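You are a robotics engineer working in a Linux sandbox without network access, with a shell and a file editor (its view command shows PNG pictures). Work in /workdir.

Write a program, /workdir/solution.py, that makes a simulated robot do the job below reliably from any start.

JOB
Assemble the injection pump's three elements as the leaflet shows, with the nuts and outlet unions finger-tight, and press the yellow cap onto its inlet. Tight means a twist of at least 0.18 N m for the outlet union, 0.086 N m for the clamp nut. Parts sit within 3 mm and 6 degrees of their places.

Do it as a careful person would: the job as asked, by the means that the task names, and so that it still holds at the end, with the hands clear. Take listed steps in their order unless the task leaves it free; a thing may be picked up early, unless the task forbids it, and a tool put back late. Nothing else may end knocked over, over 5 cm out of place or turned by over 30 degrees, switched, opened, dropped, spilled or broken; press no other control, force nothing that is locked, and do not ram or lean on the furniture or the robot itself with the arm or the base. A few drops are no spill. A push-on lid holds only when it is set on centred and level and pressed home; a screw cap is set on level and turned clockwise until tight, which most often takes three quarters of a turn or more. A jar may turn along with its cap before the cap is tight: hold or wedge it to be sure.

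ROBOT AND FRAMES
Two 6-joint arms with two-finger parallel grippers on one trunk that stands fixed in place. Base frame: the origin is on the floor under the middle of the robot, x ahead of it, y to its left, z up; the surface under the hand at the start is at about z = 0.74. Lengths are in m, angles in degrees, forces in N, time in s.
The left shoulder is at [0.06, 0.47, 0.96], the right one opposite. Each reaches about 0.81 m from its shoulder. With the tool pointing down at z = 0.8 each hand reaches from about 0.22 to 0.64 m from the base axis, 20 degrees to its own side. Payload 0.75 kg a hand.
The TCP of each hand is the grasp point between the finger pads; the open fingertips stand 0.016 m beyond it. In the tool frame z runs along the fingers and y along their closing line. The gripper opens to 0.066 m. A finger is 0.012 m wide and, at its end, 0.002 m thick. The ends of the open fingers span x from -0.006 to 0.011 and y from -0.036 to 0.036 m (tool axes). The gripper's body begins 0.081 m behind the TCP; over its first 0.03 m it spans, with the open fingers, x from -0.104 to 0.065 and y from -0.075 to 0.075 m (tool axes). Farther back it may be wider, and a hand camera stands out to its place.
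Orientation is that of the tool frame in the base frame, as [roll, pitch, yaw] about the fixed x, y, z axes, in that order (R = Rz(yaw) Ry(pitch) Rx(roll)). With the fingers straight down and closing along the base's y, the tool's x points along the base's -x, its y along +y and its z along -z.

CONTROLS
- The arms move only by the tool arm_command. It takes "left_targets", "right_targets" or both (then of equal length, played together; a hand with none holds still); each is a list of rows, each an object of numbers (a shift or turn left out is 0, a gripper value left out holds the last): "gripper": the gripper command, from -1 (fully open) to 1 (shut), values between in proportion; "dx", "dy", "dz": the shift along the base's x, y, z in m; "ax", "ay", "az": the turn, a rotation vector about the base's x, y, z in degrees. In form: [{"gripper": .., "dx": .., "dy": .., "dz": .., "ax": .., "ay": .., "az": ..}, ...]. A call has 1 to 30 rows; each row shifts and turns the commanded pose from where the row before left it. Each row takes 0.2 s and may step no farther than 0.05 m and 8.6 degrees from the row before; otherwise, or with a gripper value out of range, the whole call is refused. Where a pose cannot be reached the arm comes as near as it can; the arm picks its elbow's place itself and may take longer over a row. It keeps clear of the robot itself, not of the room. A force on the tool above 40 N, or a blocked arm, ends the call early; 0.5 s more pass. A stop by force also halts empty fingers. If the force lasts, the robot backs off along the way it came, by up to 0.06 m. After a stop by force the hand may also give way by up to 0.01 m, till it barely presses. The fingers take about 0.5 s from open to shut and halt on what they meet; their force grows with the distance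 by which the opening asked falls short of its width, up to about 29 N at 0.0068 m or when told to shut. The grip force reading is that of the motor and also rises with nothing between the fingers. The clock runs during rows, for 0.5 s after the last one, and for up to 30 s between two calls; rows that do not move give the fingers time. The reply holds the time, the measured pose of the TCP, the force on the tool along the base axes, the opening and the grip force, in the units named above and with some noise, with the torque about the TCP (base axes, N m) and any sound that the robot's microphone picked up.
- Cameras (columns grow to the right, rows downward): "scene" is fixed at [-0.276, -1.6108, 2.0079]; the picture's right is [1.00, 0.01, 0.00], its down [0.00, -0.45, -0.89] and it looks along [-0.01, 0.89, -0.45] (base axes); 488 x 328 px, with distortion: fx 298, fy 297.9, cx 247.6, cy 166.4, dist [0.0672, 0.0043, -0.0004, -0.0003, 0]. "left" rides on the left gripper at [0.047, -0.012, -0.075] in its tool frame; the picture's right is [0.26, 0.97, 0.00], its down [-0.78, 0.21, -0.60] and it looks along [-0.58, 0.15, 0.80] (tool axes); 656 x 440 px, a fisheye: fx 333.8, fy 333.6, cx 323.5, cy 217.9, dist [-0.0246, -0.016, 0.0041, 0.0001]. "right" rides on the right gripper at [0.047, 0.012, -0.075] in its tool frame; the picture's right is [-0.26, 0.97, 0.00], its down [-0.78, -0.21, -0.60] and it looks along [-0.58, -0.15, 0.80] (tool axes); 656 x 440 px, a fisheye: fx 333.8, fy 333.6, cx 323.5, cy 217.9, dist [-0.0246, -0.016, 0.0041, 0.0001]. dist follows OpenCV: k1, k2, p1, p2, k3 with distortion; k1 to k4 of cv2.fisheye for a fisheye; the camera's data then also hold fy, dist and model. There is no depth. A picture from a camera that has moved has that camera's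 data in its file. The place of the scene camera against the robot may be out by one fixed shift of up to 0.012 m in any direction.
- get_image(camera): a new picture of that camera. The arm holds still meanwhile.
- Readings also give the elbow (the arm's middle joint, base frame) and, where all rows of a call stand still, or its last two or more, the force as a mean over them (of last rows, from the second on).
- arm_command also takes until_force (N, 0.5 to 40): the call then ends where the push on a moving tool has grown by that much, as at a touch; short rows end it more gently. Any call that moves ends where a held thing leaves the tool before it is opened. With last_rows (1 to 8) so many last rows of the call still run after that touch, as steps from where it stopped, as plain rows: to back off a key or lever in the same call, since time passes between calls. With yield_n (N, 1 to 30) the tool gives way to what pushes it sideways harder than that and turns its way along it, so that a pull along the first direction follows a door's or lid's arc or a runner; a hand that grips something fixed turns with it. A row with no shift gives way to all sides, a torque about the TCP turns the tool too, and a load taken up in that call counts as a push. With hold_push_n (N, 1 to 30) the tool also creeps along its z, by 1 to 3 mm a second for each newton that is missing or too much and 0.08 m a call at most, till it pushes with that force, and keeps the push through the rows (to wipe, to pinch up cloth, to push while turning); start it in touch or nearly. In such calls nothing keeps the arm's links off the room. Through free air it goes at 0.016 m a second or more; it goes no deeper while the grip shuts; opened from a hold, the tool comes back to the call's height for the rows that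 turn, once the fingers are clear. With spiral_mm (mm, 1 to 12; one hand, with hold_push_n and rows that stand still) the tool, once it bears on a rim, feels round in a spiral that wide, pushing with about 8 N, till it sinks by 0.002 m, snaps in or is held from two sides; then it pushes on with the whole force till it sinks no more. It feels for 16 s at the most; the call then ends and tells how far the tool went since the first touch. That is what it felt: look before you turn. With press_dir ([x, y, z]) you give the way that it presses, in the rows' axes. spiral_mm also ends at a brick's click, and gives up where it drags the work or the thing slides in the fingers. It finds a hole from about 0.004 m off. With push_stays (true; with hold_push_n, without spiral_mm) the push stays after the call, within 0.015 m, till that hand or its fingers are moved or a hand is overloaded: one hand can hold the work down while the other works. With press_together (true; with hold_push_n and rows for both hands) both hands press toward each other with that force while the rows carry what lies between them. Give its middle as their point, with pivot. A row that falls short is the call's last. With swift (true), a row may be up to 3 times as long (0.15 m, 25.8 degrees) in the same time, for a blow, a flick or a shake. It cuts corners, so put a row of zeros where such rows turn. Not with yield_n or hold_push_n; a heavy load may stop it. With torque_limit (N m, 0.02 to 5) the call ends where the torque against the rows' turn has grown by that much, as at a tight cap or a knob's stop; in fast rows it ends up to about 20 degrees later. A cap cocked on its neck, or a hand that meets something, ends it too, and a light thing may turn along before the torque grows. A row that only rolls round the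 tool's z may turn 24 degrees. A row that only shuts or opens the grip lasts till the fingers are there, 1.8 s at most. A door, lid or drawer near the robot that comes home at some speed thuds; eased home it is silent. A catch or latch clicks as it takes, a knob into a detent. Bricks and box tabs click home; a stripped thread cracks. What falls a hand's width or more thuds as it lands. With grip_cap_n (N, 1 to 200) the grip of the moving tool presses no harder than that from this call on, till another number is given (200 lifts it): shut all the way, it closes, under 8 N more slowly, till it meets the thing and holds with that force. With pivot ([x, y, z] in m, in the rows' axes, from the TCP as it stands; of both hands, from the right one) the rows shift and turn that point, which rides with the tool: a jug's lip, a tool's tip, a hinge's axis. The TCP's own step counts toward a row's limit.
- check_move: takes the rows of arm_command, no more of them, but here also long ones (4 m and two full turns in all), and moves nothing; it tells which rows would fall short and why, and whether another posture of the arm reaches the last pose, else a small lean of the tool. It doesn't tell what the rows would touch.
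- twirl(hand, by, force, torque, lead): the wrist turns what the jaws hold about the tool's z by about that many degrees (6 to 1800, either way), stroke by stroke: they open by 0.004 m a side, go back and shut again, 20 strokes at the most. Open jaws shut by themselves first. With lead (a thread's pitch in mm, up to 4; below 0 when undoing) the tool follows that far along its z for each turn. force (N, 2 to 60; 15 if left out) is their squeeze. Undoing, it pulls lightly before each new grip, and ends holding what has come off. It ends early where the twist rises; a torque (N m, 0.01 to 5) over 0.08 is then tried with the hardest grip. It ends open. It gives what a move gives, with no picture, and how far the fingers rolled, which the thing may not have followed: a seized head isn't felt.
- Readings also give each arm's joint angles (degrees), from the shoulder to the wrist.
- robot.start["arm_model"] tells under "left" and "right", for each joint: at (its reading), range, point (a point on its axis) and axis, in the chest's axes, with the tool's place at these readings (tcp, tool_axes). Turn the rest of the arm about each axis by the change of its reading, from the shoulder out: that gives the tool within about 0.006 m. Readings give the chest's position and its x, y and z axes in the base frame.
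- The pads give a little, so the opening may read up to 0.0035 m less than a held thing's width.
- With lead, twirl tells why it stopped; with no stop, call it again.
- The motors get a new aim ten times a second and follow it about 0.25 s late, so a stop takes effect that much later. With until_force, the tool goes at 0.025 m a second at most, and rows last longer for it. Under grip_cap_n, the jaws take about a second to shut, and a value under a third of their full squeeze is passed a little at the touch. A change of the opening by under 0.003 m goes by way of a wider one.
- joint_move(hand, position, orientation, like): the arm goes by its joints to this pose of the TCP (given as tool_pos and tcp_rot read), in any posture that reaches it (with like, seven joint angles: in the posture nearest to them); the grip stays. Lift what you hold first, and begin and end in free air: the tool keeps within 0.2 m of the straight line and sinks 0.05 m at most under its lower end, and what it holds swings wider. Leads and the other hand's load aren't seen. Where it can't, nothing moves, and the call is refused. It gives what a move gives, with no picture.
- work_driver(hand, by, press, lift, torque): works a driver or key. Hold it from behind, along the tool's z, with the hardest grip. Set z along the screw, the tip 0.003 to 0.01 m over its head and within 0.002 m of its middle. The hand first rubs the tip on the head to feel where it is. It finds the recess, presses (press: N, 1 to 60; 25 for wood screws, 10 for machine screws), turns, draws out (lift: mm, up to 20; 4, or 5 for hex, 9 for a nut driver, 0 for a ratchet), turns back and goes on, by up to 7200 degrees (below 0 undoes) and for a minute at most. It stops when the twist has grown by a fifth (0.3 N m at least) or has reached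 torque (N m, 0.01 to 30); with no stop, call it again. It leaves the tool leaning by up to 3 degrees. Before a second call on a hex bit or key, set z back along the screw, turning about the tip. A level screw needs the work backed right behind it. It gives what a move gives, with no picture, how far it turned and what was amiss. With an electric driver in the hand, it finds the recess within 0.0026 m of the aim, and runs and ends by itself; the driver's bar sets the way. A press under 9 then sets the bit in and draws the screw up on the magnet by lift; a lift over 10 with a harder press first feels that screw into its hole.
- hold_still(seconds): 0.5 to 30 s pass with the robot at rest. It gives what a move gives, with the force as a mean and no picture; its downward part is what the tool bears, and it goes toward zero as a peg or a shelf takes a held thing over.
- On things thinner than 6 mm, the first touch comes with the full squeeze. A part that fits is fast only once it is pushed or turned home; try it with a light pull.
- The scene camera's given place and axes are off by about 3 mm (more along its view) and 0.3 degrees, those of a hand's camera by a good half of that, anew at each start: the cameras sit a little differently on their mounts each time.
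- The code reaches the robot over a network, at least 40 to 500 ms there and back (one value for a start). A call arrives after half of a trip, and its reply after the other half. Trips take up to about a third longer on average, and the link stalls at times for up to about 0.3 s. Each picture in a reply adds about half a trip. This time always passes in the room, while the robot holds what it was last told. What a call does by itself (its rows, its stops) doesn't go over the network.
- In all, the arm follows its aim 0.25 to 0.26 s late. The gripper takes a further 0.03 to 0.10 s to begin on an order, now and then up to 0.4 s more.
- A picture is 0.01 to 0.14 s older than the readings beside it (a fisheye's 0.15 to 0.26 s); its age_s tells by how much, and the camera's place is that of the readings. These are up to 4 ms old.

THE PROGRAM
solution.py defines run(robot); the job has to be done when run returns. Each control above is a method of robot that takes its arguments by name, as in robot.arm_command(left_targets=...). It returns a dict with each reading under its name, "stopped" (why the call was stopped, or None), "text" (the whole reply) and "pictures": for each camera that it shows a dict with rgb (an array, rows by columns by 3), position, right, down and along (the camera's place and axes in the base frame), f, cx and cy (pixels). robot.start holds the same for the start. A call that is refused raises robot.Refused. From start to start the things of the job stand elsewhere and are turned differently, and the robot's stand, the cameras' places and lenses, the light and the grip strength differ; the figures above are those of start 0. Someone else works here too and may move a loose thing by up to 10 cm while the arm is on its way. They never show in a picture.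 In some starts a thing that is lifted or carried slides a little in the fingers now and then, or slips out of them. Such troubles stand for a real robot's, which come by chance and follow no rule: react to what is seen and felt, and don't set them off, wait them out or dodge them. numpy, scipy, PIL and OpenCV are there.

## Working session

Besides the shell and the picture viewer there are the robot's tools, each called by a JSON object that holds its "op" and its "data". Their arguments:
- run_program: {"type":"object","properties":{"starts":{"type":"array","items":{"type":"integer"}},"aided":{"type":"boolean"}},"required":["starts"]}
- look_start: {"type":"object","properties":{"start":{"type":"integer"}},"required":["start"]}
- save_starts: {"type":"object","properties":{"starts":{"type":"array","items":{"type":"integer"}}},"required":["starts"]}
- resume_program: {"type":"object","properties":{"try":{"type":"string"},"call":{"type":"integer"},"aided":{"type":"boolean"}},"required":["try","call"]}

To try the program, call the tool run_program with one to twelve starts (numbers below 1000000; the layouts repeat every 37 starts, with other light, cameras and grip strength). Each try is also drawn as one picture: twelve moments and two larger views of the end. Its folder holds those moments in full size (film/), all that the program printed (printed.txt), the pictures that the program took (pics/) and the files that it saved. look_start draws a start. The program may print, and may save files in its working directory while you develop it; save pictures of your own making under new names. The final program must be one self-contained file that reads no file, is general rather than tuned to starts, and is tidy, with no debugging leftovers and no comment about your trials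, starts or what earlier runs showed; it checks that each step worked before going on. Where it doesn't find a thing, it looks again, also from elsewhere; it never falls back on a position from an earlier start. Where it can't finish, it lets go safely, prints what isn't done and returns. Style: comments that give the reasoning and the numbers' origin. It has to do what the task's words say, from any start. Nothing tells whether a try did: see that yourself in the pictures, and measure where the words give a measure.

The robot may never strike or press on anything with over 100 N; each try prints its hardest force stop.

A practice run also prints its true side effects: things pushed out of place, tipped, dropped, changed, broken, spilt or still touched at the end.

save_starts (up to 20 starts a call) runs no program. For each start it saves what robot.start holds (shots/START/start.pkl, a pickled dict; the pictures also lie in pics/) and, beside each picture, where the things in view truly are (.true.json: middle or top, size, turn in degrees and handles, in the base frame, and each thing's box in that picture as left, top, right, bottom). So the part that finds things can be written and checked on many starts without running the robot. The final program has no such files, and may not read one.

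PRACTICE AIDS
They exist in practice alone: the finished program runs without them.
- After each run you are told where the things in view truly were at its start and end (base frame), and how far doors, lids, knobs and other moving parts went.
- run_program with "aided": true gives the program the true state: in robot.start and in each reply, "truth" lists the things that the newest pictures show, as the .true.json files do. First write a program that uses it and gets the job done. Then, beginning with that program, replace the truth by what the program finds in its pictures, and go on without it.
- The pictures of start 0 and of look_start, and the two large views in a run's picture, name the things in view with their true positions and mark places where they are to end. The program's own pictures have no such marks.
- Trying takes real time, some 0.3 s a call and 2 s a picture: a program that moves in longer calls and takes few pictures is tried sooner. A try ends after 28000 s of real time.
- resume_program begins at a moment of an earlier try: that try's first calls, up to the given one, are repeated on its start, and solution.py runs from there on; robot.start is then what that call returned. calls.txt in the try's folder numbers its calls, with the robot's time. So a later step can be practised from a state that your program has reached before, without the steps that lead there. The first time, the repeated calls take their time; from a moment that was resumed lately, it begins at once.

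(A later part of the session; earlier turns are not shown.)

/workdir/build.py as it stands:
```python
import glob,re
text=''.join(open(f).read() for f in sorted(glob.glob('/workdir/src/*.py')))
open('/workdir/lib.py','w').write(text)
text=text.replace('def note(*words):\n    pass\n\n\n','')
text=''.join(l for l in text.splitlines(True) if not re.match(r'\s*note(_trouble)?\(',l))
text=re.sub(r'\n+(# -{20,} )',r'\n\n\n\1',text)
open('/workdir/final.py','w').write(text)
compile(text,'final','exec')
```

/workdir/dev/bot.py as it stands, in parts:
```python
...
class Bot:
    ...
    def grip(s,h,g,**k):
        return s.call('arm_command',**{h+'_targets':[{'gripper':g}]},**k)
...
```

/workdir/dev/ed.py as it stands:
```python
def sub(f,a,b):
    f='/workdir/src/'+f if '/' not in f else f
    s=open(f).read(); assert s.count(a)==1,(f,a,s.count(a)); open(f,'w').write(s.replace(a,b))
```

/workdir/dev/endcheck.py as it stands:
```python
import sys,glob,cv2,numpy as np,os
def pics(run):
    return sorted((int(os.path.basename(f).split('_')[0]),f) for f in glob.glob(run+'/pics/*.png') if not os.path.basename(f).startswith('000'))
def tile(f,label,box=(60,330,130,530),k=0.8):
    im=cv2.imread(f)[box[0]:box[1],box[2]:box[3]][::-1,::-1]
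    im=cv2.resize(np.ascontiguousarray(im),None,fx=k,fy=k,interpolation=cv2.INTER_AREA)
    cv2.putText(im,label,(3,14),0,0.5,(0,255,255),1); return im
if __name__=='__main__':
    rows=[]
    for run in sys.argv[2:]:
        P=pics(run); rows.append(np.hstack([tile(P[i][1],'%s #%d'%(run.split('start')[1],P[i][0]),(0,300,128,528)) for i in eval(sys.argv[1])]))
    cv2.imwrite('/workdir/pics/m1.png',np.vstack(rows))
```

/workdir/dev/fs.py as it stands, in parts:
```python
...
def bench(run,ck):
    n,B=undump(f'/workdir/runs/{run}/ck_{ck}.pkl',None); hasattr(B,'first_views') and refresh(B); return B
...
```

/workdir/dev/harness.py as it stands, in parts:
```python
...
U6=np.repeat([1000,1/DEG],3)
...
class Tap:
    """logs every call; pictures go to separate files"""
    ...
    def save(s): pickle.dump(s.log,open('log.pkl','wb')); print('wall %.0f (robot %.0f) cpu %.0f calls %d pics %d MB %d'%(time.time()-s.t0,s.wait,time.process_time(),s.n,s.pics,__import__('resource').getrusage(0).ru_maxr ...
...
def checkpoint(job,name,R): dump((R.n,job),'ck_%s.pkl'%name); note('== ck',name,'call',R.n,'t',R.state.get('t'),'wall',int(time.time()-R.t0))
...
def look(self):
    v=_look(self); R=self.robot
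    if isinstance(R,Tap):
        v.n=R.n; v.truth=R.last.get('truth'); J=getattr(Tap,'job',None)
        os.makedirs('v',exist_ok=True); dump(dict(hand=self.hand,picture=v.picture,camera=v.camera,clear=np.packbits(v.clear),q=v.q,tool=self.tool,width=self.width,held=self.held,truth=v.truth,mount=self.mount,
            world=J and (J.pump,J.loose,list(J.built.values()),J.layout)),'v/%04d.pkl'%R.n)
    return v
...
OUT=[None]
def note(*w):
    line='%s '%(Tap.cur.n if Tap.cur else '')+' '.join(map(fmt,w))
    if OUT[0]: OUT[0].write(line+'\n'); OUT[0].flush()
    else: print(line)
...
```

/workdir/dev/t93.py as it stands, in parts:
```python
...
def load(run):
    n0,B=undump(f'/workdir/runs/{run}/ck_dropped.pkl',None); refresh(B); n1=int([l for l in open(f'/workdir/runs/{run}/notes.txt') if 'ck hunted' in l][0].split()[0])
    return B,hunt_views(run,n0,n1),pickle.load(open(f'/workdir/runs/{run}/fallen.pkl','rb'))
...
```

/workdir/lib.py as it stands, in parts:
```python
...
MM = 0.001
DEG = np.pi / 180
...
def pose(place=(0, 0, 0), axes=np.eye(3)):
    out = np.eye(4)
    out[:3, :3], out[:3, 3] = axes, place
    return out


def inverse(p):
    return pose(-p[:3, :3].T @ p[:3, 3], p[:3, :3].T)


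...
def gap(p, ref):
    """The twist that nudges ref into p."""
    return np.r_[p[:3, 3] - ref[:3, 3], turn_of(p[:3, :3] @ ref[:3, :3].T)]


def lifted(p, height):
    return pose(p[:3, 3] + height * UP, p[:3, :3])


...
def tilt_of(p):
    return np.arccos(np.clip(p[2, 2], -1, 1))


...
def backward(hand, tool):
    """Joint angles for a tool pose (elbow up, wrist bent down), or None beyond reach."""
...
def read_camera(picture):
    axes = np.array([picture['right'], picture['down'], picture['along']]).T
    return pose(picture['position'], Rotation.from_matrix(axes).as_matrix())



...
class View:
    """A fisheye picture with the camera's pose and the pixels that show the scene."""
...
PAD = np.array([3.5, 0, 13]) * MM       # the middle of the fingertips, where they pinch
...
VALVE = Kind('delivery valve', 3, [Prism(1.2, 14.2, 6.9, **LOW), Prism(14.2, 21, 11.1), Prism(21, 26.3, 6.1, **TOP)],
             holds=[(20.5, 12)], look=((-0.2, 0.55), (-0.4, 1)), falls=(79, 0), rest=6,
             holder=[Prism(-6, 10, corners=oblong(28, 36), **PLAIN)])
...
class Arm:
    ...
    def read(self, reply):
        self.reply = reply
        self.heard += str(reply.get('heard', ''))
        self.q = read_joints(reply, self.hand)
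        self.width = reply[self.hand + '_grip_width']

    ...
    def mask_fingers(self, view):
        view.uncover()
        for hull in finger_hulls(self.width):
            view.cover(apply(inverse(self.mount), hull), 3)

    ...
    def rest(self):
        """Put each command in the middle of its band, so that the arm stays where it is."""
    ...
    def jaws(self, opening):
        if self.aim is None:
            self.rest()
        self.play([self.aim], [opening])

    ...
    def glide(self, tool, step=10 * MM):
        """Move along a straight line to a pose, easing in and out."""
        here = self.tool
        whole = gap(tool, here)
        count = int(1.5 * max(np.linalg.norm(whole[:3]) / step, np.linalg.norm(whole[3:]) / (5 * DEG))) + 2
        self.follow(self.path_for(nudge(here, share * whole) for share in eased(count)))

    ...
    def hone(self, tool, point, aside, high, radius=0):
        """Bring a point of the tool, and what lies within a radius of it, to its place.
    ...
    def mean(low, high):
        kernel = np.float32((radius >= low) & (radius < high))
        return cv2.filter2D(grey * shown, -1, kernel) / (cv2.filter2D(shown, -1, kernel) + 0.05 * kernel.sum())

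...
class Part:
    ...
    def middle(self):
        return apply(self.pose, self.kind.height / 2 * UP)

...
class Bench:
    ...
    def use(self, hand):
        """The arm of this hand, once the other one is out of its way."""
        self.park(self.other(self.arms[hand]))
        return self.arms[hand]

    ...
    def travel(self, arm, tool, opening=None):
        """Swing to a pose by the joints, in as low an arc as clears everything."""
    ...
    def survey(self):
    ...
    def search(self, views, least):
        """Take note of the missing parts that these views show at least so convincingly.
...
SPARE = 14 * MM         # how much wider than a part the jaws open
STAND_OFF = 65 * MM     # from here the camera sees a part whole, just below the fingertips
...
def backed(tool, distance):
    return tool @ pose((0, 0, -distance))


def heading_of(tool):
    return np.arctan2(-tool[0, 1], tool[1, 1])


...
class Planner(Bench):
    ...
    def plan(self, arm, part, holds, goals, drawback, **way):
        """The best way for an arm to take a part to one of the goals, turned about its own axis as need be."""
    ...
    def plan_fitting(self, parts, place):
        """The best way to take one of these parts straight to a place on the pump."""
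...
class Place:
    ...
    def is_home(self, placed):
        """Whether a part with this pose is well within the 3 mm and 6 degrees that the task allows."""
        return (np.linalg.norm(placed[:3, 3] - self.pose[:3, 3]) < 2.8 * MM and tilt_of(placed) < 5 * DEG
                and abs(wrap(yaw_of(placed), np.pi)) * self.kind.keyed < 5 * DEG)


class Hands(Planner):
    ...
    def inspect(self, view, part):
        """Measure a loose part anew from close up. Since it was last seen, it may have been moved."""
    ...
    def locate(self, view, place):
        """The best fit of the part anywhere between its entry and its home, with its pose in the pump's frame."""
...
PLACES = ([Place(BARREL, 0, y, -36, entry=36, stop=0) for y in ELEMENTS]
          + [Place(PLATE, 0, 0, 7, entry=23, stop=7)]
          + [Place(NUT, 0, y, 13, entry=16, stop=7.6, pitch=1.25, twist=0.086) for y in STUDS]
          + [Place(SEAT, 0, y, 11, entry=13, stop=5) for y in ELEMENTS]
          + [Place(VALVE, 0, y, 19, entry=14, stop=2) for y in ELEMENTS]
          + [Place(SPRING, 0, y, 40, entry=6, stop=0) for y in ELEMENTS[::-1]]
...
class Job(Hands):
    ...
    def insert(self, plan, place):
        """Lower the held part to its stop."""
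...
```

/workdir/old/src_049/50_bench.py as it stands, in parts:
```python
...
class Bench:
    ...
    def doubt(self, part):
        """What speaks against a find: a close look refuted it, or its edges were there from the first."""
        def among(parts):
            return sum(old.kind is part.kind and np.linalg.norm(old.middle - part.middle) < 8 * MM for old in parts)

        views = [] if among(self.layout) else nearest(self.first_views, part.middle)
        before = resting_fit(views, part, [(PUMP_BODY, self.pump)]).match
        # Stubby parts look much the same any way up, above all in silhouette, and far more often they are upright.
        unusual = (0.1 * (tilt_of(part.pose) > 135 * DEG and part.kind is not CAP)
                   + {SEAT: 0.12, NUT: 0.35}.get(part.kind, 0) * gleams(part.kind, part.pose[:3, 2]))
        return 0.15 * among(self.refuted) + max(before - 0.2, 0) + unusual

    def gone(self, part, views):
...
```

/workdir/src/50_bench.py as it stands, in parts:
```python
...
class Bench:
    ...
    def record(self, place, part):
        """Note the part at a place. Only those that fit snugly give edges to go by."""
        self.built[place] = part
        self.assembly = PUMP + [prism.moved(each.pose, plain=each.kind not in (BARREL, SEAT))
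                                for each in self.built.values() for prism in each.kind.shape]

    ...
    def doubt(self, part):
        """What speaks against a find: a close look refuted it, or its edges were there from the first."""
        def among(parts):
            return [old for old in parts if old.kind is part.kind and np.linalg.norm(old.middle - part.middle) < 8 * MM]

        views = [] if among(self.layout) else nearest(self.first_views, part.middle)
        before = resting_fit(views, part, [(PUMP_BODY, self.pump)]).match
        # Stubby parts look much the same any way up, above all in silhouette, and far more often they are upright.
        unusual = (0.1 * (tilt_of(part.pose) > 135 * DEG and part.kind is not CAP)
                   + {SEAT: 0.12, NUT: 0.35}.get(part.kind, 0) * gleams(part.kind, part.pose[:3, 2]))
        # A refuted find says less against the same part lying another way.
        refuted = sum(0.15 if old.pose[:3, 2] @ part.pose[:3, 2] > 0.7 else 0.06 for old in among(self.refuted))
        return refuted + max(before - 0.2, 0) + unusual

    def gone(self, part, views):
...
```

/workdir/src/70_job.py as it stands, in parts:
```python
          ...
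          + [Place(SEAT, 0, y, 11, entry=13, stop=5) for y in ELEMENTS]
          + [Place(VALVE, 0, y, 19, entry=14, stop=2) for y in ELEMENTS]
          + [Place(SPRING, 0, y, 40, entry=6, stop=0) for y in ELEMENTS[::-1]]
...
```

View /workdir/pics/m1.png

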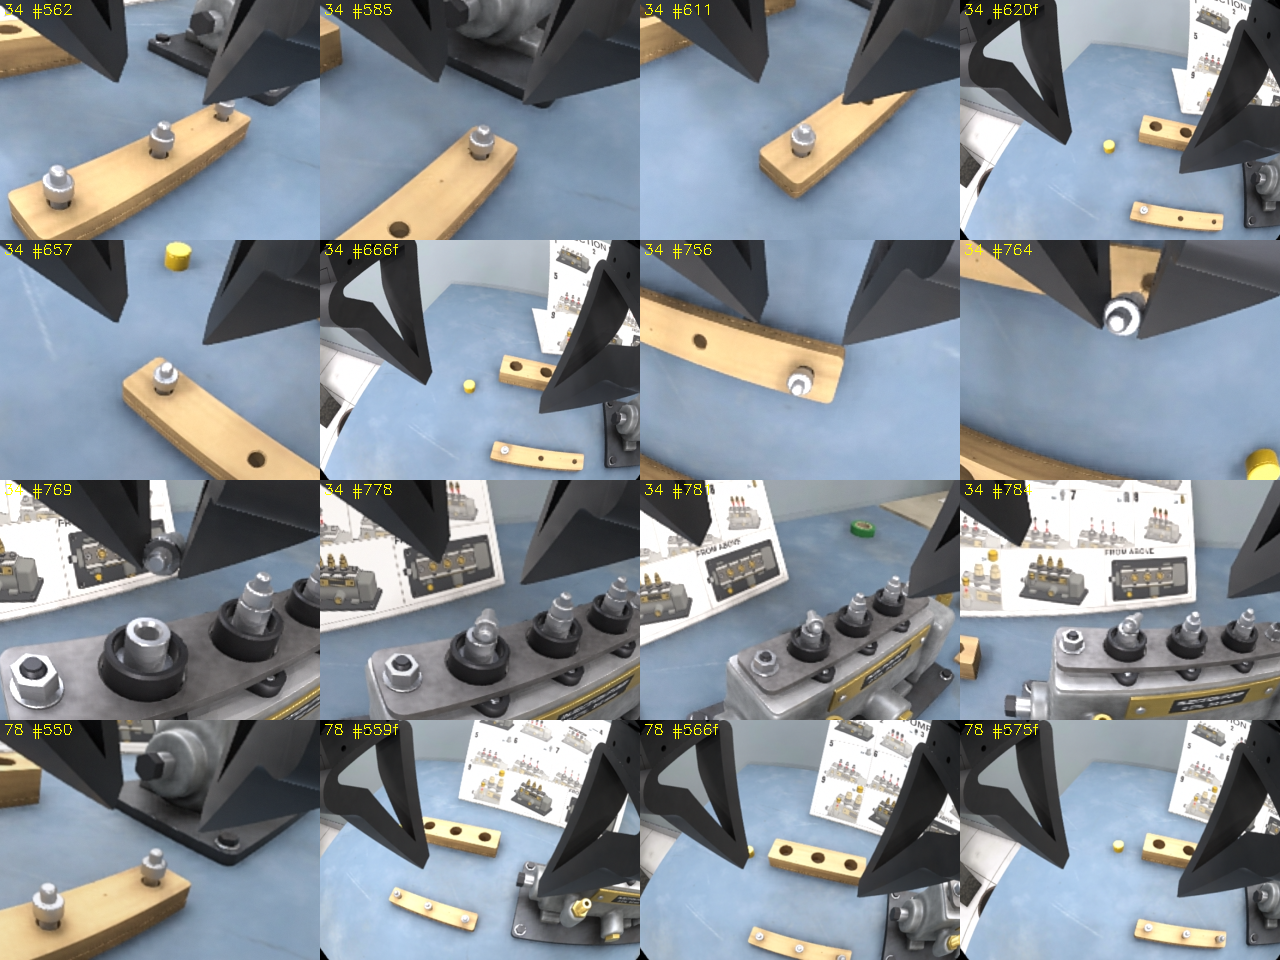

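```bash
cd /workdir && grep -E "did not close|faintly" runs/04[2-9]_*/printed.txt runs/05*/printed.txt | cut -c6-150; python3 - <<'EOF'
import glob,re,numpy as np
np.set_printoptions(precision=1,suppress=True,linewidth=200)
for pat in ('043','045','050','051'):
  for kind in ('delivery valve','delivery spring'):
    E=[];W=[]
    for f in glob.glob(f'/workdir/runs/{pat}_*/notes.txt'):
        L=open(f).read().split('\n')
        for i,l in enumerate(L):
            if ' fetch ' in l and kind in l and float(l.split()[-2])<3:
                ih=[m for m in L[i+1:i+10] if ' in hand ' in m]
                if ih:
                    E.append([float(x) for x in re.search(r'in hand \[(.*?)\]',ih[0]).group(1).split()[:3]]+[float(l.split()[-4])])
    E=np.array(E)
    if len(E): print(pat,kind,len(E),'mean',E.mean(0),'sd',E.std(0),'max',np.abs(E).max(0))
EOF
grep -n -A14 "def prior" src/*.py; grep -n -A6 "^VALVE" src/26_models.py; grep -n -B1 -A22 "def measure\b\|def measure(" src/24_fit.py src/42_search.py | cut -c1-170
```

```text
042_start16/printed.txt:clamp nut at y = -90 mm: the jaws did not close on the clamp nut as they should
043_start43/printed.txt:valve seat at y = 0 mm: the jaws did not close on the valve seat as they should
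043_start45/printed.txt:clamp nut at y = 90 mm: the jaws did not close on the clamp nut as they should
043_start47/printed.txt:clamp nut at y = 90 mm: the jaws did not close on the clamp nut as they should
044_start48/printed.txt:delivery spring at y = 50 mm: the jaws did not close on the delivery spring as they should
044_start7/printed.txt:clamp plate: the jaws did not close on the clamp plate as they should
047_start2/printed.txt:valve seat at y = 50 mm: the jaws did not close on the valve seat as they should
047_start25/printed.txt:dust cap: the jaws did not close on the dust cap as they should
048_start3/printed.txt:valve seat at y = -50 mm: the jaws did not close on the valve seat as they should
049_start92/printed.txt:clamp nut at y = -90 mm: the jaws did not close on the clamp nut as they should
050_start16/printed.txt:delivery valve at y = -50 mm: the jaws did not close on the delivery valve as they should
050_start40/printed.txt:delivery valve at y = -50 mm: the jaws did not close on the delivery valve as they should
050_start53/printed.txt:clamp nut at y = -90 mm: the jaws did not close on the clamp nut as they should
050_start53/printed.txt:delivery valve at y = -50 mm: the jaws did not close on the delivery valve as they should
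051_start8/printed.txt:clamp nut at y = -90 mm: the jaws did not close on the clamp nut as they should
052_start33/printed.txt:delivery spring at y = 0 mm: the jaws did not close on the delivery spring as they should
052_start34/printed.txt:delivery valve at y = 50 mm: the jaws did not close on the delivery valve as they should
052_start34/printed.txt:delivery valve at y = 50 mm: the jaws did not close on the delivery valve as they should
052_start34/printed.txt:delivery valve at y = 50 mm: seen only faintly
052_start78/printed.txt:delivery valve at y = -50 mm: the jaws did not close on the delivery valve as they should
043 delivery valve 34 mean [ 0.1 -0.2  1.4 32.9] sd [0.5 0.6 0.9 7.3] max [ 1.2  1.9  3.4 45. ]
043 delivery spring 34 mean [-0.1 -0.   1.2 47.4] sd [0.8 0.4 1.  7.7] max [ 2.2  1.5  3.6 55. ]
045 delivery valve 34 mean [ 0.1 -0.2  0.8 33.8] sd [0.6 0.7 0.8 7.8] max [ 1.3  1.8  2.5 45. ]
045 delivery spring 34 mean [ 0.3  0.1  0.7 47.2] sd [0.4 0.3 0.6 7.3] max [ 1.2  1.   2.3 55. ]
050 delivery valve 35 mean [ 0.3 -0.2  1.  33. ] sd [0.4 0.6 0.5 7.9] max [ 1.3  1.5  1.9 45. ]
050 delivery spring 35 mean [ 0.3  0.   0.7 46. ] sd [0.3 0.4 0.6 7.9] max [ 1.   1.   1.9 55. ]
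051 delivery valve 7 mean [-0.   0.3  1.4 31.4] sd [0.1 0.5 0.5 2.3] max [ 0.2  1.3  2.4 35. ]
051 delivery spring 8 mean [ 0.  -0.   0.6 48.1] sd [0.2 0.2 0.7 2.4] max [ 0.4  0.4  1.7 50. ]
src/42_search.py:70:    def prior(self):
src/42_search.py-71-        """What is known of its pose when it has just been spotted."""
src/42_search.py-72-        if self.stands:
src/42_search.py-73-            return firm([3 * MM, 3 * MM, 1 * MM], 0.2 * DEG, 6 * DEG)
src/42_search.py-74-        return about(firm([3 * MM, 3 * MM, 1.5 * MM], 4 * DEG, 6 * DEG), np.eye(3), self.middle - self.pose[:3, 3])
src/42_search.py-75-
src/42_search.py-76-
src/42_search.py-77-class Scan:
src/42_search.py-78-    """A search of the table in a set of views."""
src/42_search.py-79-
src/42_search.py-80-    CELL = 2.5 * MM
src/42_search.py-81-
src/42_search.py-82-    def __init__(self, views, pump, layout):
src/42_search.py-83-        self.views = views
src/42_search.py-84-        self.busy = {view: cv2.blur(np.uint8(view.edge_maps.max(0)), (17, 17)) for view in views}
118:VALVE = Kind('delivery valve', 3, [Prism(1.2, 14.2, 6.9, **LOW), Prism(14.2, 21, 11.1), Prism(21, 26.3, 6.1, **TOP)],
119-             holds=[(20.5, 12)], look=((-0.2, 0.55), (-0.4, 1)), falls=(79, 0), rest=6,
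120-             holder=[Prism(-6, 10, corners=oblong(28, 36), **PLAIN)])
121-SPRING = Kind('delivery spring', 3, [Prism(0.7, 17.3, 10.7, holes=[(0, 0, 10)])],
122-              holds=[(15.5, 12)], look=((-0.2, 0.9), (-2, -0.35)), falls=(90, 0), rest=6)
123-# The spring from close up: four open coils between two flat ones.
124-COILS = Wire([rot_z(2 * np.pi * turns) @ [4.9, 0, np.interp(turns, (0, 1, 5, 6), (1, 1.5, 16.5, 17))]
src/42_search.py-202-
src/42_search.py:203:def measure(view, kind, starts, prior, others=()):
src/42_search.py-204-    """The fit of a part in a picture from close up, from one of these poses."""
src/42_search.py-205-    if kind is not SPRING:
src/42_search.py-206-        return best_fit([view], kind.shape, starts, prior, others)
src/42_search.py-207-    # Any coil of a spring would pass for its end. So the whole wire is first laid on thin dark lines.
src/42_search.py-208-    middle = Part(kind, starts[0]).middle
src/42_search.py-209-    back = view.camera[:3, 3] - middle
src/42_search.py-210-    size = int(3.5 * MM * view.focal[0] / np.linalg.norm(back)) | 1
src/42_search.py-211-    dark = cv2.morphologyEx(np.log(view.smooth.mean(2) + 20), cv2.MORPH_BLACKHAT,
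src/42_search.py-212-                            cv2.getStructuringElement(cv2.MORPH_ELLIPSE, (size, size)))
src/42_search.py-213-    side = unit(np.cross(view.camera[:3, 1], back))
src/42_search.py-214-    shifts = np.mgrid[-7:7.1:0.5, -7:7.1:0.5].reshape(2, -1).T * MM @ [side, np.cross(unit(back), side)]
src/42_search.py-215-    wires = view.project([apply(starts[0] @ spun(k * 30 * DEG), COILS.corners) for k in range(12)])
src/42_search.py-216-    moves = view.project(middle + shifts) - view.project(middle)
src/42_search.py-217-    scores = view.sample(dark / (dark + 0.7), wires + moves[:, None, None]).mean(2)
src/42_search.py-218-    shift, k = np.unravel_index(scores.argmax(), scores.shape)
src/42_search.py-219-    fit = Fit([view], [COILS], pose(shifts[shift]) @ starts[0] @ spun(k * 30 * DEG), prior, others, reaches=(2, 2, 2))
src/42_search.py-220-    fit.pose = fit.pose @ spun(-yaw_of(inverse(starts[0]) @ fit.pose))      # where the wire ends does not matter
src/42_search.py-221-    fit.match = np.sqrt(2 * scores.max())       # a spring scores 0.15 to 0.55, an empty place 0.12 at most
src/42_search.py-222-    return fit
src/42_search.py-223-
src/42_search.py-224-
src/42_search.py-225-def nearest(views, point):
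```

```bash
cd /workdir && for r in 050_start16 050_start40 050_start53; do grep -B6 "TROUBLE.*did not close on the delivery valve" runs/$r/notes.txt | cut -c1-140; done; python3 - <<'EOF'
import glob,re,numpy as np
np.set_printoptions(precision=1,suppress=True,linewidth=200)
R=[]
for pat in ('043','045','050','051'):
    for f in glob.glob(f'/workdir/runs/{pat}_*/notes.txt'):
        L=open(f).read().split('\n')
        for i,l in enumerate(L):
            if ' fetch ' in l and 'delivery valve' in l and float(l.split()[-2])<3:
                c=[m for m in L[i+1:i+8] if ' closed ' in m]; ins=L[i+1]
                if c and 'T[' in ins:
                    R.append([int(pat),float(l.split()[-4]),float(c[0].split()[2])]+[float(x) for x in re.search(r'\[(.*?)\]',c[0]).group(1).split()[:3]]+[float(x) for x in re.search(r'inspect \[(.*?)\]',ins).group(1).split()[:3]]+[float(x) for x in re.search(r'T\[(.*?)\]',ins).group(1).split()])
R=np.array(R); print('round lean width | closed gap | inspect shift | truth-fit'); print(R[np.argsort(R[:,2])][:14]); print(np.percentile(R[:,2],[10,25,50,75,90])); print(R.mean(0)); print(R.std(0))
EOF
grep -n "^PAD" src/*.py
```

```text
331 plan 6.86
331 fetch left delivery valve 6.86 40.00 -40.12 0.0015 0.0217
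334 inspect [-2.2 2.3 2.8 0.0 0.0 0.0] 0.58 67 T[0.6 -3.0 -2.8] y-90 t0 z-117
335 hone [1.7 -0.7 -1.2 -0.1 0.0 0.1]
336 hone [0.6 -0.2 -0.4 -0.5 0.3 -0.2]
338 closed 0.30 [0.7 2.4 2.4 0.5 -0.3 0.5]
338 TROUBLE lib.Trouble: the jaws did not close on the delivery valve as they should ['mount', 'attempt', 'bring', 'fetch']
328 fetch left delivery valve 6.85 40.00 -39.96 0.0027 0.0348
331 inspect [-1.6 2.8 2.8 0.0 0.0 0.0] 0.67 68 T[2.1 -3.1 -2.1] y-90 t0 z-117
332 hone [1.8 -0.3 -0.5 -0.1 -0.4 0.3]
333 hone [1.4 -0.1 -0.9 -0.1 0.0 0.6]
334 hone [-0.2 -0.3 -1.0 -0.1 -0.1 -0.2]
336 closed 5.20 [1.9 1.7 2.3 -0.1 -0.2 0.5]
336 TROUBLE lib.Trouble: the jaws did not close on the delivery valve as they should ['mount', 'attempt', 'bring', 'fetch']
480 fetch left delivery valve 6.89 40.00 -39.79 0.0042 0.0300
483 inspect [-1.2 2.7 2.8 0.0 0.0 0.0] 0.60 68 T[0.7 -3.1 -2.6] y-90 t0 z-117
484 hone [1.3 -1.0 -0.1 -0.2 0.0 0.3]
485 hone [-0.1 -1.5 -0.3 -0.3 0.1 -0.1]
486 hone [0.3 -0.1 -0.4 -0.3 0.2 0.0]
488 closed 0.00 [0.9 2.1 1.6 0.4 -0.3 0.3]
488 TROUBLE lib.Trouble: the jaws did not close on the delivery valve as they should ['mount', 'attempt', 'bring', 'fetch']
round lean width | closed gap | inspect shift | truth-fit
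[[50.  40.   0.   0.9  2.1  1.6 -1.2  2.7  2.8  0.7 -3.1 -2.6]
 [50.  40.   0.3  0.7  2.4  2.4 -2.2  2.3  2.8  0.6 -3.  -2.8]
 [50.  40.   5.2  1.9  1.7  2.3 -1.6  2.8  2.8  2.1 -3.1 -2.1]
 [50.  40.  10.   0.   0.7  0.3  0.6 -0.4  0.2 -0.5 -0.2  0.8]
 [45.  30.  10.1 -0.3  0.3  0.5 -0.6  1.   3.   0.  -1.2 -1.4]
 [43.  40.  10.3 -0.9  0.3  0.5 -0.2 -1.3  0.4 -0.7  1.1  0.4]
 [45.  25.  10.3 -0.8 -0.1  1.3 -0.4 -0.5  0.3 -0.9  0.5  0.7]
 [43.  40.  10.3  0.1  0.7  0.6 -0.2  0.8  0.8 -0.4 -0.5 -0.6]
 [50.  25.  10.3 -0.6  0.2  1.   0.5 -0.5  0.1  0.4  0.   0.3]
 [50.  40.  10.3 -0.5 -0.6  1.3 -1.2  1.5  3.2  0.7 -2.1 -1.5]
 [50.  25.  10.3 -0.2 -0.4  0.7 -0.6  0.4  0.2  0.1  0.7  0.5]
 [50.  40.  10.3 -0.3  0.3  1.1  1.4 -1.   0.5 -2.2  0.9  1. ]
 [45.  30.  10.3 -1.1  0.1  0.2  1.5  1.8  3.4 -2.1 -0.6 -0.8]
 [45.  25.  10.3 -0.5 -0.4  0.8 -0.4  0.8  0.1  1.7 -0.3  0.2]]
[10.3 10.4 10.6 10.7 10.8]
[46.4 33.4 10.3 -0.4  0.2  0.7  0.1  0.3  0.7 -0.  -0.2 -0.1]
[3.1 7.5 1.5 0.6 0.6 0.5 0.9 1.  1.1 1.2 1.  1. ]
src/26_models.py:5:PAD = np.array([3.5, 0, 13]) * MM       # the middle of the fingertips, where they pinch
```

```bash
cd /workdir && cat > solution.py <<'EOF'
import sys; sys.path[:0]=['/workdir','/workdir/dev']
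from harness import *
def run(robot):
    OUT[0]=open('notes.txt','w'); R=Tap(robot); Tap.job=B=Job(R); B.survey(); checkpoint(B,'survey',R)
    valves=sorted((p for p in B.loose if p.kind is VALVE),key=lambda p:-p.middle[1])
    for part,k in ((valves[0],11),(valves[2],9),(valves[1],9)):
        home=part.pose.copy(); plan=B.plan_fitting([part],PLACES[k])
        if not plan.arm: note('no plan'); continue
        for deeper in (0,2):
            try:
                part.pose=home.copy(); arm=B.use(plan.arm.hand)
                note('TRY',part.middle/MM,tilt_of(part.pose)/DEG,'deeper',deeper,'lean',np.arccos(-plan.grip[2,2])/DEG,'heading',heading_of(part.pose@plan.grip)/DEG)
                B.travel(arm,backed(part.pose@plan.grip,STAND_OFF),plan.width+SPARE)
                B.inspect(arm.look(),part)
                tool=backed(part.pose@plan.grip,-deeper*MM)
                arm.glide(lifted(tool,1*MM),7*MM); arm.hone(tool,PAD,1.2*MM,1.5*MM); arm.look(); arm.jaws(0)
                note('closed',arm.width/MM,gap(arm.tool,tool)*U6); arm.look()
            except Trouble as e: note('trouble',e)
            arm.rest(); arm.jaws(plan.width+SPARE); arm.glide(backed(arm.tool,STAND_OFF))
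    R.save()
EOF
```

```text
(no output)
```

{"op": "run_program", "data": {"starts": [34,78], "aided": true}}

```text
start 34: the program ran to its end; ended at 249 s after 153 calls; force stops 0; side effects: none; picture: runs/053_start34/film.png
truly, at the start (base frame, m): flanged barrel middle [0.65, 0.363, 0.776], turned -90.0 degrees; valve seat middle [0.459, 0.31, 0.751], turned -80.0 degrees; delivery valve middle [0.495, 0.353, 0.759], turned -90.0 degrees; delivery spring middle [0.495, -0.192, 0.755], turned -90.0 degrees; flanged barrel middle [0.65, 0.305, 0.776], turned -90.0 degrees; valve seat middle [0.505, 0.197, 0.751], turned -100.0 degrees; delivery valve middle [0.495, 0.295, 0.759], turned -90.0 degrees; delivery spring middle [0.487, -0.232, 0.755], turned -84.0 degrees; flanged barrel middle [0.65, 0.247, 0.776], turned -90.0 degrees; valve seat middle [0.579, 0.261, 0.751], turned -62.0 degrees; delivery valve middle [0.495, 0.237, 0.759], turned -90.0 degrees; delivery spring middle [0.502, -0.316, 0.755], turned -83.0 degrees; clamp plate middle [0.65, -0.28, 0.759], turned -90.0 degrees; outlet union middle [0.591, -0.186, 0.769], turned -79.0 degrees; outlet union middle [0.595, -0.281, 0.769], turned -87.0 degrees; outlet union middle [0.561, -0.33, 0.769], turned -97.0 degrees
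truly, at the end (base frame, m): flanged barrel middle [0.65, 0.363, 0.776], turned -90.0 degrees; valve seat middle [0.459, 0.31, 0.751], turned -80.0 degrees; delivery valve middle [0.495, 0.353, 0.759], turned -90.0 degrees; flanged barrel middle [0.65, 0.305, 0.776], turned -90.0 degrees; valve seat middle [0.505, 0.197, 0.751], turned -100.0 degrees; delivery valve middle [0.495, 0.295, 0.759], turned -90.0 degrees; flanged barrel middle [0.65, 0.247, 0.776], turned -90.0 degrees; valve seat middle [0.579, 0.261, 0.751], turned -62.0 degrees; delivery valve middle [0.495, 0.237, 0.759], turned -91.0 degrees; delivery spring middle [0.502, -0.316, 0.755], turned -83.0 degrees; clamp plate middle [0.65, -0.28, 0.759], turned -90.0 degrees; outlet union middle [0.591, -0.186, 0.769], turned -79.0 degrees; outlet union middle [0.595, -0.281, 0.769], turned -87.0 degrees; outlet union middle [0.561, -0.33, 0.769], turned -97.0 degrees; clamp nut middle [0.374, -0.305, 0.746], turned -115.0 degrees; leaflet middle [0.86, 0.12, 0.873], turned -80.0 degrees
wall 151 (robot 136) cpu 15 calls 153 pics 41 MB 280

start 78: the program ran to its end; ended at 208 s after 151 calls; force stops 0; side effects: none; picture: runs/053_start78/film.png
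truly, at the start (base frame, m): flanged barrel middle [0.65, 0.363, 0.776], turned -90.0 degrees; valve seat middle [0.552, 0.343, 0.751], turned -76.0 degrees; delivery valve middle [0.495, 0.353, 0.759], turned -90.0 degrees; delivery spring middle [0.504, -0.183, 0.755], turned -93.0 degrees; flanged barrel middle [0.65, 0.305, 0.776], turned -90.0 degrees; valve seat middle [0.455, 0.253, 0.751], turned -83.0 degrees; delivery valve middle [0.495, 0.295, 0.759], turned -90.0 degrees; delivery spring middle [0.488, -0.221, 0.755], turned -95.0 degrees; flanged barrel middle [0.65, 0.247, 0.776], turned -90.0 degrees; valve seat middle [0.54, 0.225, 0.751], turned -79.0 degrees; delivery valve middle [0.495, 0.237, 0.759], turned -90.0 degrees; delivery spring middle [0.488, -0.258, 0.755], turned -95.0 degrees; clamp plate middle [0.65, -0.28, 0.759], turned -90.0 degrees; outlet union middle [0.585, -0.217, 0.769], turned -91.0 degrees; outlet union middle [0.585, -0.265, 0.769], turned -106.0 degrees; outlet union middle [0.547, -0.33, 0.769], turned -103.0 degrees
truly, at the end (base frame, m): flanged barrel middle [0.65, 0.363, 0.776], turned -90.0 degrees; valve seat middle [0.552, 0.343, 0.751], turned -76.0 degrees; delivery valve middle [0.495, 0.353, 0.759], turned -90.0 degrees; valve seat middle [0.455, 0.253, 0.751], turned -83.0 degrees; delivery valve middle [0.495, 0.295, 0.759], turned -90.0 degrees; valve seat middle [0.54, 0.225, 0.751], turned -79.0 degrees; delivery valve middle [0.494, 0.237, 0.759], turned -91.0 degrees; clamp plate middle [0.65, -0.28, 0.759], turned -90.0 degrees; outlet union middle [0.585, -0.217, 0.769], turned -91.0 degrees; outlet union middle [0.585, -0.265, 0.769], turned -106.0 degrees; outlet union middle [0.547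, -0.33, 0.769], turned -103.0 degrees; clamp nut middle [0.456, -0.427, 0.746], turned -64.0 degrees; clamp nut middle [0.558, -0.38, 0.746], turned -78.0 degrees; leaflet middle [0.856, 0.132, 0.873], turned -97.0 degrees
wall 145 (robot 130) cpu 16 calls 151 pics 41 MB 289
```

```bash
cd /workdir && cp old/final_r2.py solution.py; for r in runs/053_*; do echo $r; grep -E "TRY|inspect|closed|trouble|no plan" $r/notes.txt | cut -c1-150; ls $r/pics/*.png | tail -18 | xargs -n1 basename | tr '\n' ' '; done
```

```text
runs/053_start34
74 TRY [495.6 357.6 759.2] 0.0010 deeper 0 lean 25.00 heading -60.00
77 inspect [-1.8 2.0 -0.6 0.0 0.0 0.0] 0.65 58 T[4.5 -1.4 -1.4] y-90 t0 z-117
82 closed 5.20 [0.0 1.0 2.6 0.3 0.0 -0.1]
87 TRY [495.6 357.6 759.2] 0.0010 deeper 2 lean 25.00 heading -60.00
90 inspect [-2.2 2.5 -0.6 0.0 0.0 0.0] 0.68 57 T[5.0 -1.9 -1.3] y-90 t0 z-117
94 closed 10.70 [-0.1 0.1 0.7 0.0 0.0 -0.4]
99 TRY [495.2 240.6 759.0] 0.0049 deeper 0 lean 40.00 heading 10.00
103 inspect [-1.1 -0.3 -0.2 0.0 0.0 0.0] 0.73 63 T[4.0 2.0 -1.5] y-90 t0 z-117
108 closed 10.50 [-0.2 0.5 0.8 -0.2 0.4 0.0]
113 TRY [495.2 240.6 759.0] 0.0049 deeper 2 lean 40.00 heading 10.00
116 inspect [-1.3 -0.5 -0.3 0.0 0.0 0.0] 0.69 63 T[4.2 2.2 -1.4] y-91 t0 z-117
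121 closed 10.70 [-0.3 0.4 1.5 -0.3 0.0 -0.1]
126 TRY [495.9 298.5 758.0] 0.0062 deeper 0 lean 40.00 heading -60.00
130 inspect [-0.8 2.0 -0.3 0.0 0.0 0.0] 0.65 62 T[3.1 -0.3 -0.5] y-90 t0 z-117
135 closed 10.50 [-0.4 -1.3 1.1 0.5 -0.2 0.2]
140 TRY [495.9 298.5 758.0] 0.0062 deeper 2 lean 40.00 heading -60.00
143 inspect [-2.2 2.4 -0.5 0.0 0.0 0.0] 0.70 62 T[4.4 -0.7 -0.3] y-90 t0 z-117
148 closed 10.20 [-0.4 -0.3 0.8 0.3 -0.5 0.0]
097_left.png 102_left.png 105_left.png 112_left.png 116_left.png 119_left.png 128_left.png 132_left.png 136_left.png 143_left.png 147_left.png 150_left.png 159_left.png 164_left.png 167_left.png 173_left.png 178_left.png 181_left.png runs/053_start78
74 TRY [498.3 351.9 758.3] 0.0034 deeper 0 lean 25.00 heading -60.00
77 inspect [-0.8 0.6 -0.1 0.0 0.0 0.0] 0.73 60 T[2.0 -0.4 -0.7] y-90 t0 z-117
81 closed 10.60 [-0.6 0.4 1.2 0.2 0.1 -0.6]
86 TRY [498.3 351.9 758.3] 0.0034 deeper 2 lean 25.00 heading -60.00
89 inspect [-1.1 0.7 -0.1 0.0 0.0 0.0] 0.68 60 T[2.3 -0.6 -0.6] y-89 t0 z-117
94 closed 11.00 [0.2 0.0 1.5 0.1 -0.3 -0.3]
99 TRY [497.3 235.9 758.5] 0.0008 deeper 0 lean 45.00 heading -60.00
102 inspect [-0.6 0.5 -0.1 0.0 0.0 0.0] 0.68 62 T[1.7 -0.4 -0.9] y-90 t0 z-117
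106 closed 10.50 [0.4 1.0 1.3 0.0 0.2 0.1]
111 TRY [497.3 235.9 758.5] 0.0008 deeper 2 lean 45.00 heading -60.00
114 inspect [0.0 0.3 0.0 0.0 0.0 0.0] 0.65 62 T[1.1 -0.1 -1.0] y-90 t0 z-117
120 closed 10.60 [-0.3 0.5 -0.2 0.7 0.0 0.4]
125 TRY [497.7 293.5 757.9] 0.0039 deeper 0 lean 45.00 heading 10.00
129 inspect [0.0 0.4 0.0 0.0 0.0 0.0] 0.65 63 T[1.2 0.2 -0.4] y-90 t0 z-117
134 closed 10.80 [-0.3 0.9 -0.2 -0.3 0.5 -0.1]
139 TRY [497.7 293.5 757.9] 0.0039 deeper 2 lean 45.00 heading 10.00
142 inspect [-0.3 0.9 0.0 0.0 0.0 0.0] 0.63 63 T[1.5 -0.3 -0.4] y-90 t0 z-117
146 closed 10.80 [-0.9 0.6 1.0 0.0 0.4 0.0]
092_left.png 096_left.png 099_left.png 106_left.png 111_left.png 114_left.png 121_left.png 125_left.png 128_left.png 135_left.png 140_left.png 144_left.png 152_left.png 157_left.png 160_left.png 167_left.png 170_left.png 173_left.png 
```

```bash
cd /workdir && python3 - <<'EOF'
import sys; sys.path.insert(0,'/workdir/dev')
from endcheck import *
rows=[]
for run in ('053_start34','053_start78'):
    P=pics('runs/'+run)[-18:]
    for j in (1,2):
        rows.append(np.hstack([tile(P[3*i+j][1],'%s #%d +%d'%(run[-2:],P[3*i+j][0],2*(i%2)),(130,235,275,380),2) for i in range(6)]))
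cv2.imwrite('pics/m1.png',np.vstack(rows))
EOF
python3 - <<'EOF'
import glob,re,numpy as np
np.set_printoptions(precision=1,suppress=True,linewidth=200)
for kind in ('delivery valve','delivery spring','clamp nut','valve seat','dust cap'):
    R=[]
    for pat in ('043','045','050'):
        for f in glob.glob(f'/workdir/runs/{pat}_*/notes.txt'):
            L=open(f).read().split('\n')
            for i,l in enumerate(L):
                if ' fetch ' in l and kind in l and float(l.split()[-2])<3:
                    c=[j for j in range(i+1,min(i+8,len(L))) if ' closed ' in L[j]]
                    if c:
                        g=lambda s:[float(x) for x in re.search(r'\[(.*?)\]',s).group(1).split()[:3]]
                        R.append([float(l.split()[-4]),float(L[c[0]].split()[2]),g(L[c[0]])[2],-g(L[c[0]-1])[2]])
    R=np.array(R); print(kind,len(R),'lean,width,high closed,high before',R.mean(0),R.std(0),np.percentile(R,95,axis=0)); print(R[np.argsort(R[:,1])][:4])
EOF
sed -n 100,134p src/26_models.py
```

```text
delivery valve 107 lean,width,high closed,high before [33.6 10.3  0.8  0.7] [7.7 1.5 0.5 0.4] [45.  10.9  1.6  1.3]
[[40.   0.   1.6  0.4]
 [40.   0.3  2.4  0.4]
 [40.   5.2  2.3  1. ]
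 [40.  10.   0.3  0.6]]
delivery spring 103 lean,width,high closed,high before [46.8 10.4  0.9  0.7] [7.7 0.2 0.6 0.5] [55.  10.7  1.8  1.5]
[[55.  10.1  0.6  0.9]
 [55.  10.1  1.1  1.2]
 [45.  10.2 -0.5 -0.2]
 [55.  10.2  1.   0.7]]
clamp nut 104 lean,width,high closed,high before [22.  12.8  0.8  0.8] [9.9 2.2 0.5 0.5] [35.  13.4  1.5  1.4]
[[25.   0.   0.7  0.9]
 [30.   0.   0.7  1.6]
 [20.   0.1  1.   1. ]
 [30.  12.5  0.5  1.1]]
valve seat 111 lean,width,high closed,high before [35.5 13.3  0.8  0.7] [7.8 1.3 0.5 0.4] [45.  14.   1.6  1.3]
[[35.   0.3  1.3  1.3]
 [45.  12.7  0.7  0.9]
 [45.  12.7  1.1  1. ]
 [25.  12.8  1.7  1.3]]
dust cap 36 lean,width,high closed,high before [15.6 18.9  0.7  0.7] [2.3 0.2 0.6 0.5] [17.5 19.1  1.4  1.4]
[[15.  18.6  1.4  1.2]
 [15.  18.6 -0.4 -0.6]
 [15.  18.6  1.1  1. ]
 [25.  18.7  0.9  1. ]]
BARREL = Kind('barrel', 3, [Prism(0, 35, 22, **BARE),
                            Prism(35, 43, corners=lozenge(32, 15, 21), holes=[(x, 0, 6.8) for x in (-21, 21)]),
                            Prism(43, 60, 30, holes=[(0, 0, 22.4)], **TOP)],
              holds=[(54, 30), (8, 22)], look=((-1, 0.5), (-3, -0.25)), falls=(82, 0, 180), rest=6, mass=0.22,
              period=180, holder=[Prism(-6, 24, corners=oblong(45, 58), **PLAIN)],
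              sign=[Prism(0, 35, 22, **LOW), Prism(35, 43, 32, **PLAIN),
                    Prism(43, 60, 30, holes=[(0, 0, 22.4)], **TOP)])
PLATE = Kind('clamp plate', 1, [Prism(0, 6, corners=oblong(43.5, 203.5, 7.4),
                                      holes=[(0, y, 33.6) for y in ELEMENTS] + [(0, y, 11) for y in STUDS])],
             holds=[(0, 44)], look=((-1, 2), (-1, 1)), falls=(0, 27), rest=16, mass=0.3, period=180,
             holder=[Prism(-16, -12, corners=oblong(36, 170), **PLAIN),
                     *[Prism(-12, -1, corners=oblong(36, 10), at=(0, y), **PLAIN) for y in (-72.5, 72.5)]],
             sign=[Prism(0, 6, 60, holes=[(0, 0, 33.6)], **TOP)])
NUT = Kind('clamp nut', 2, [Prism(0, 1.9, 18.3), Prism(1.9, 10.6, corners=hexagon(13.5), holes=[(0, 0, 8.8)])],
           holds=[(10.6, 13.5), (1, 18)], look=((-0.2, 0.35), (-0.4, 0.5)), falls=(104, 180), period=60)
SEAT = Kind('valve seat', 3, [Prism(0.3, 1, 21.7, holes=[(0, 0, 7.2)], **LOW), Prism(1, 5.7, 21.7, **TOP),
                              Prism(5.7, 21.8, 14.7, holes=[(0, 0, 9.7)])],
            holds=[(20, 15), (2, 22)], look=((-0.2, 0.35), (-0.4, 0.5)), falls=(102, 180))
VALVE = Kind('delivery valve', 3, [Prism(1.2, 14.2, 6.9, **LOW), Prism(14.2, 21, 11.1), Prism(21, 26.3, 6.1, **TOP)],
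             holds=[(20.5, 12)], look=((-0.2, 0.55), (-0.4, 1)), falls=(79, 0), rest=6,
             holder=[Prism(-6, 10, corners=oblong(28, 36), **PLAIN)])
SPRING = Kind('delivery spring', 3, [Prism(0.7, 17.3, 10.7, holes=[(0, 0, 10)])],
              holds=[(15.5, 12)], look=((-0.2, 0.9), (-2, -0.35)), falls=(90, 0), rest=6)
# The spring from close up: four open coils between two flat ones.
COILS = Wire([rot_z(2 * np.pi * turns) @ [4.9, 0, np.interp(turns, (0, 1, 5, 6), (1, 1.5, 16.5, 17))]
              for turns in np.arange(0, 6, 0.05)])
UNION = Kind('outlet union', 3, [Prism(0.4, 8.3, 21.8, **LOW), Prism(8.3, 29.8, corners=hexagon(26)),
                                 Prism(29.8, 42.1, 21.8), Prism(42.1, 57, 13.4, **BARE),
                                 Prism(57, 58, 11.6, holes=[(0, 0, 2.5)], sides=False, **TOP)],
             holds=[(27.5, 26), (38.5, 22), (52, 14), (14, 26)], look=((0.45, 3), (-0.5, 1)), falls=(90, 180),
             mass=0.14, period=60)
CAP = Kind('dust cap', 1, [Prism(0.4, 1, 19.9, holes=[(0, 0, 14.4)], **LOW), Prism(1, 15.6, 19.9, **TOP)],
           holds=[(10, 20), (6, 20)], look=((0.45, 3), (0.05, 1)), falls=(90, 180))
# In the order of search: what is found easily is kept out of the search for the rest.
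KINDS = (BARREL, UNION, PLATE, CAP, SEAT, NUT, SPRING, VALVE)
```

View /workdir/pics/m1.png

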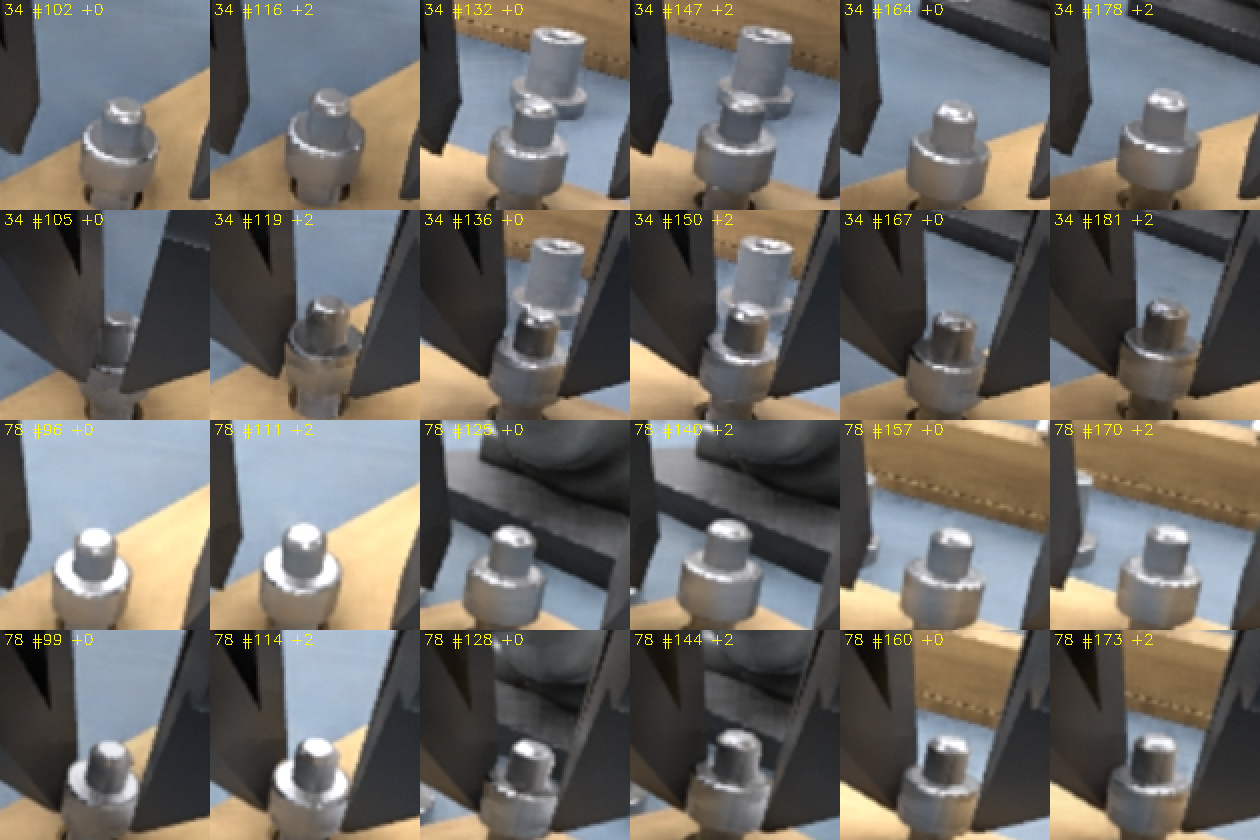

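```bash
cd /workdir && python3 - <<'EOF'
import sys; sys.path[:0]=['/workdir/dev']
from ed import sub
sub('src/50_bench.py','''            return [old for old in parts if old.kind is part.kind and np.linalg.norm(old.middle - part.middle) < 8 * MM]
''','''            return sum(old.kind is part.kind and np.linalg.norm(old.middle - part.middle) < 8 * MM for old in parts)
''')
sub('src/50_bench.py','''        # A refuted find says less against the same part lying another way.
        refuted = sum(0.15 if old.pose[:3, 2] @ part.pose[:3, 2] > 0.7 else 0.06 for old in among(self.refuted))
        return refuted + max(before - 0.2, 0) + unusual
''','''        return 0.15 * among(self.refuted) + max(before - 0.2, 0) + unusual
''')
sub('src/26_models.py','holds=[(20.5, 12)]','holds=[(19, 12)]')
sub('src/70_job.py','entry=14, stop=2)','entry=14, stop=3)')
EOF
python3 build.py; cat > dev/t_faint.py <<'EOF'
import sys; sys.path[:0]=['/workdir','/workdir/dev']
from fs import *
import glob
lib.note=lambda *a:None
def view(B,run,n):
    f=glob.glob(f'/workdir/runs/{run}/pics/{n}_*.json')[0]; d=json.load(open(f)); hand=f[:-5].split('_')[-1]; arm=B.arms[hand]
    d['rgb']=cv2.imread(f[:-4]+'png')[:,:,::-1].copy()
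    q=backward(hand,read_camera(d)@inverse(arm.read_mount)); arm.q=q; arm.width=0.066 if n not in (778,608,582) else 0.025
    v=View(d,arm.tool@arm.mount); arm.mask_fingers(v); return v
B=bench('053_start34','survey')
for k in range(9): B.record(PLACES[k],Part(PLACES[k].kind,PLACES[k].pose))
for n in (778,781,784,788):
    v=view(B,'052_start34',n)
    print(n,[(k,round(f.match,2),f.count,bool(PLACES[k].is_home(f.pose))) for k in (9,10,11) for f in [B.locate(v,PLACES[k])]])
for run in ('050_start16','050_start40','050_start53','050_start6'):
    for k in (9,11):
        B=bench(run,'p%02d'%(k-1)); p=B.plan_fitting([p for p in B.loose if p.kind is VALVE],PLACES[k]); print(run,k,round(p.merit,1),round(np.arccos(-p.grip[2,2])/DEG),end='; ')
EOF
timeout 60 python3 dev/t_faint.py; echo; grep -h "fetch.*delivery valve" runs/050_start{16,40,53,6}/notes.txt | cut -d' ' -f6,7 | tr '\n' ';'
```

```text
778 [(9, 0.64, 43, True), (10, 0.57, 50, True), (11, 0.45, 64, True)]
781 [(9, 0.7, 35, True), (10, 0.67, 36, True), (11, 0.53, 32, True)]
784 [(9, 0.73, 36, True), (10, 0.79, 38, True), (11, 0.64, 32, True)]
788 [(9, 0.76, 42, True), (10, 0.77, 42, True), (11, 0.56, 40, True)]
050_start16 9 4.9 40; 050_start16 11 4.5 20; 050_start40 9 4.9 40; 050_start40 11 5.1 20; 050_start53 9 5.0 40; 050_start53 11 4.1 20; 050_start6 9 4.9 40; 050_start6 11 7.6 20; 
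6.86 40.00;6.84 40.00;8.01 30.00;6.41 20.00;6.85 40.00;6.84 40.00;8.04 30.00;6.99 20.00;6.89 40.00;6.88 40.00;8.02 30.00;5.97 20.00;6.83 40.00;8.24 30.00;9.20 25.00;
```

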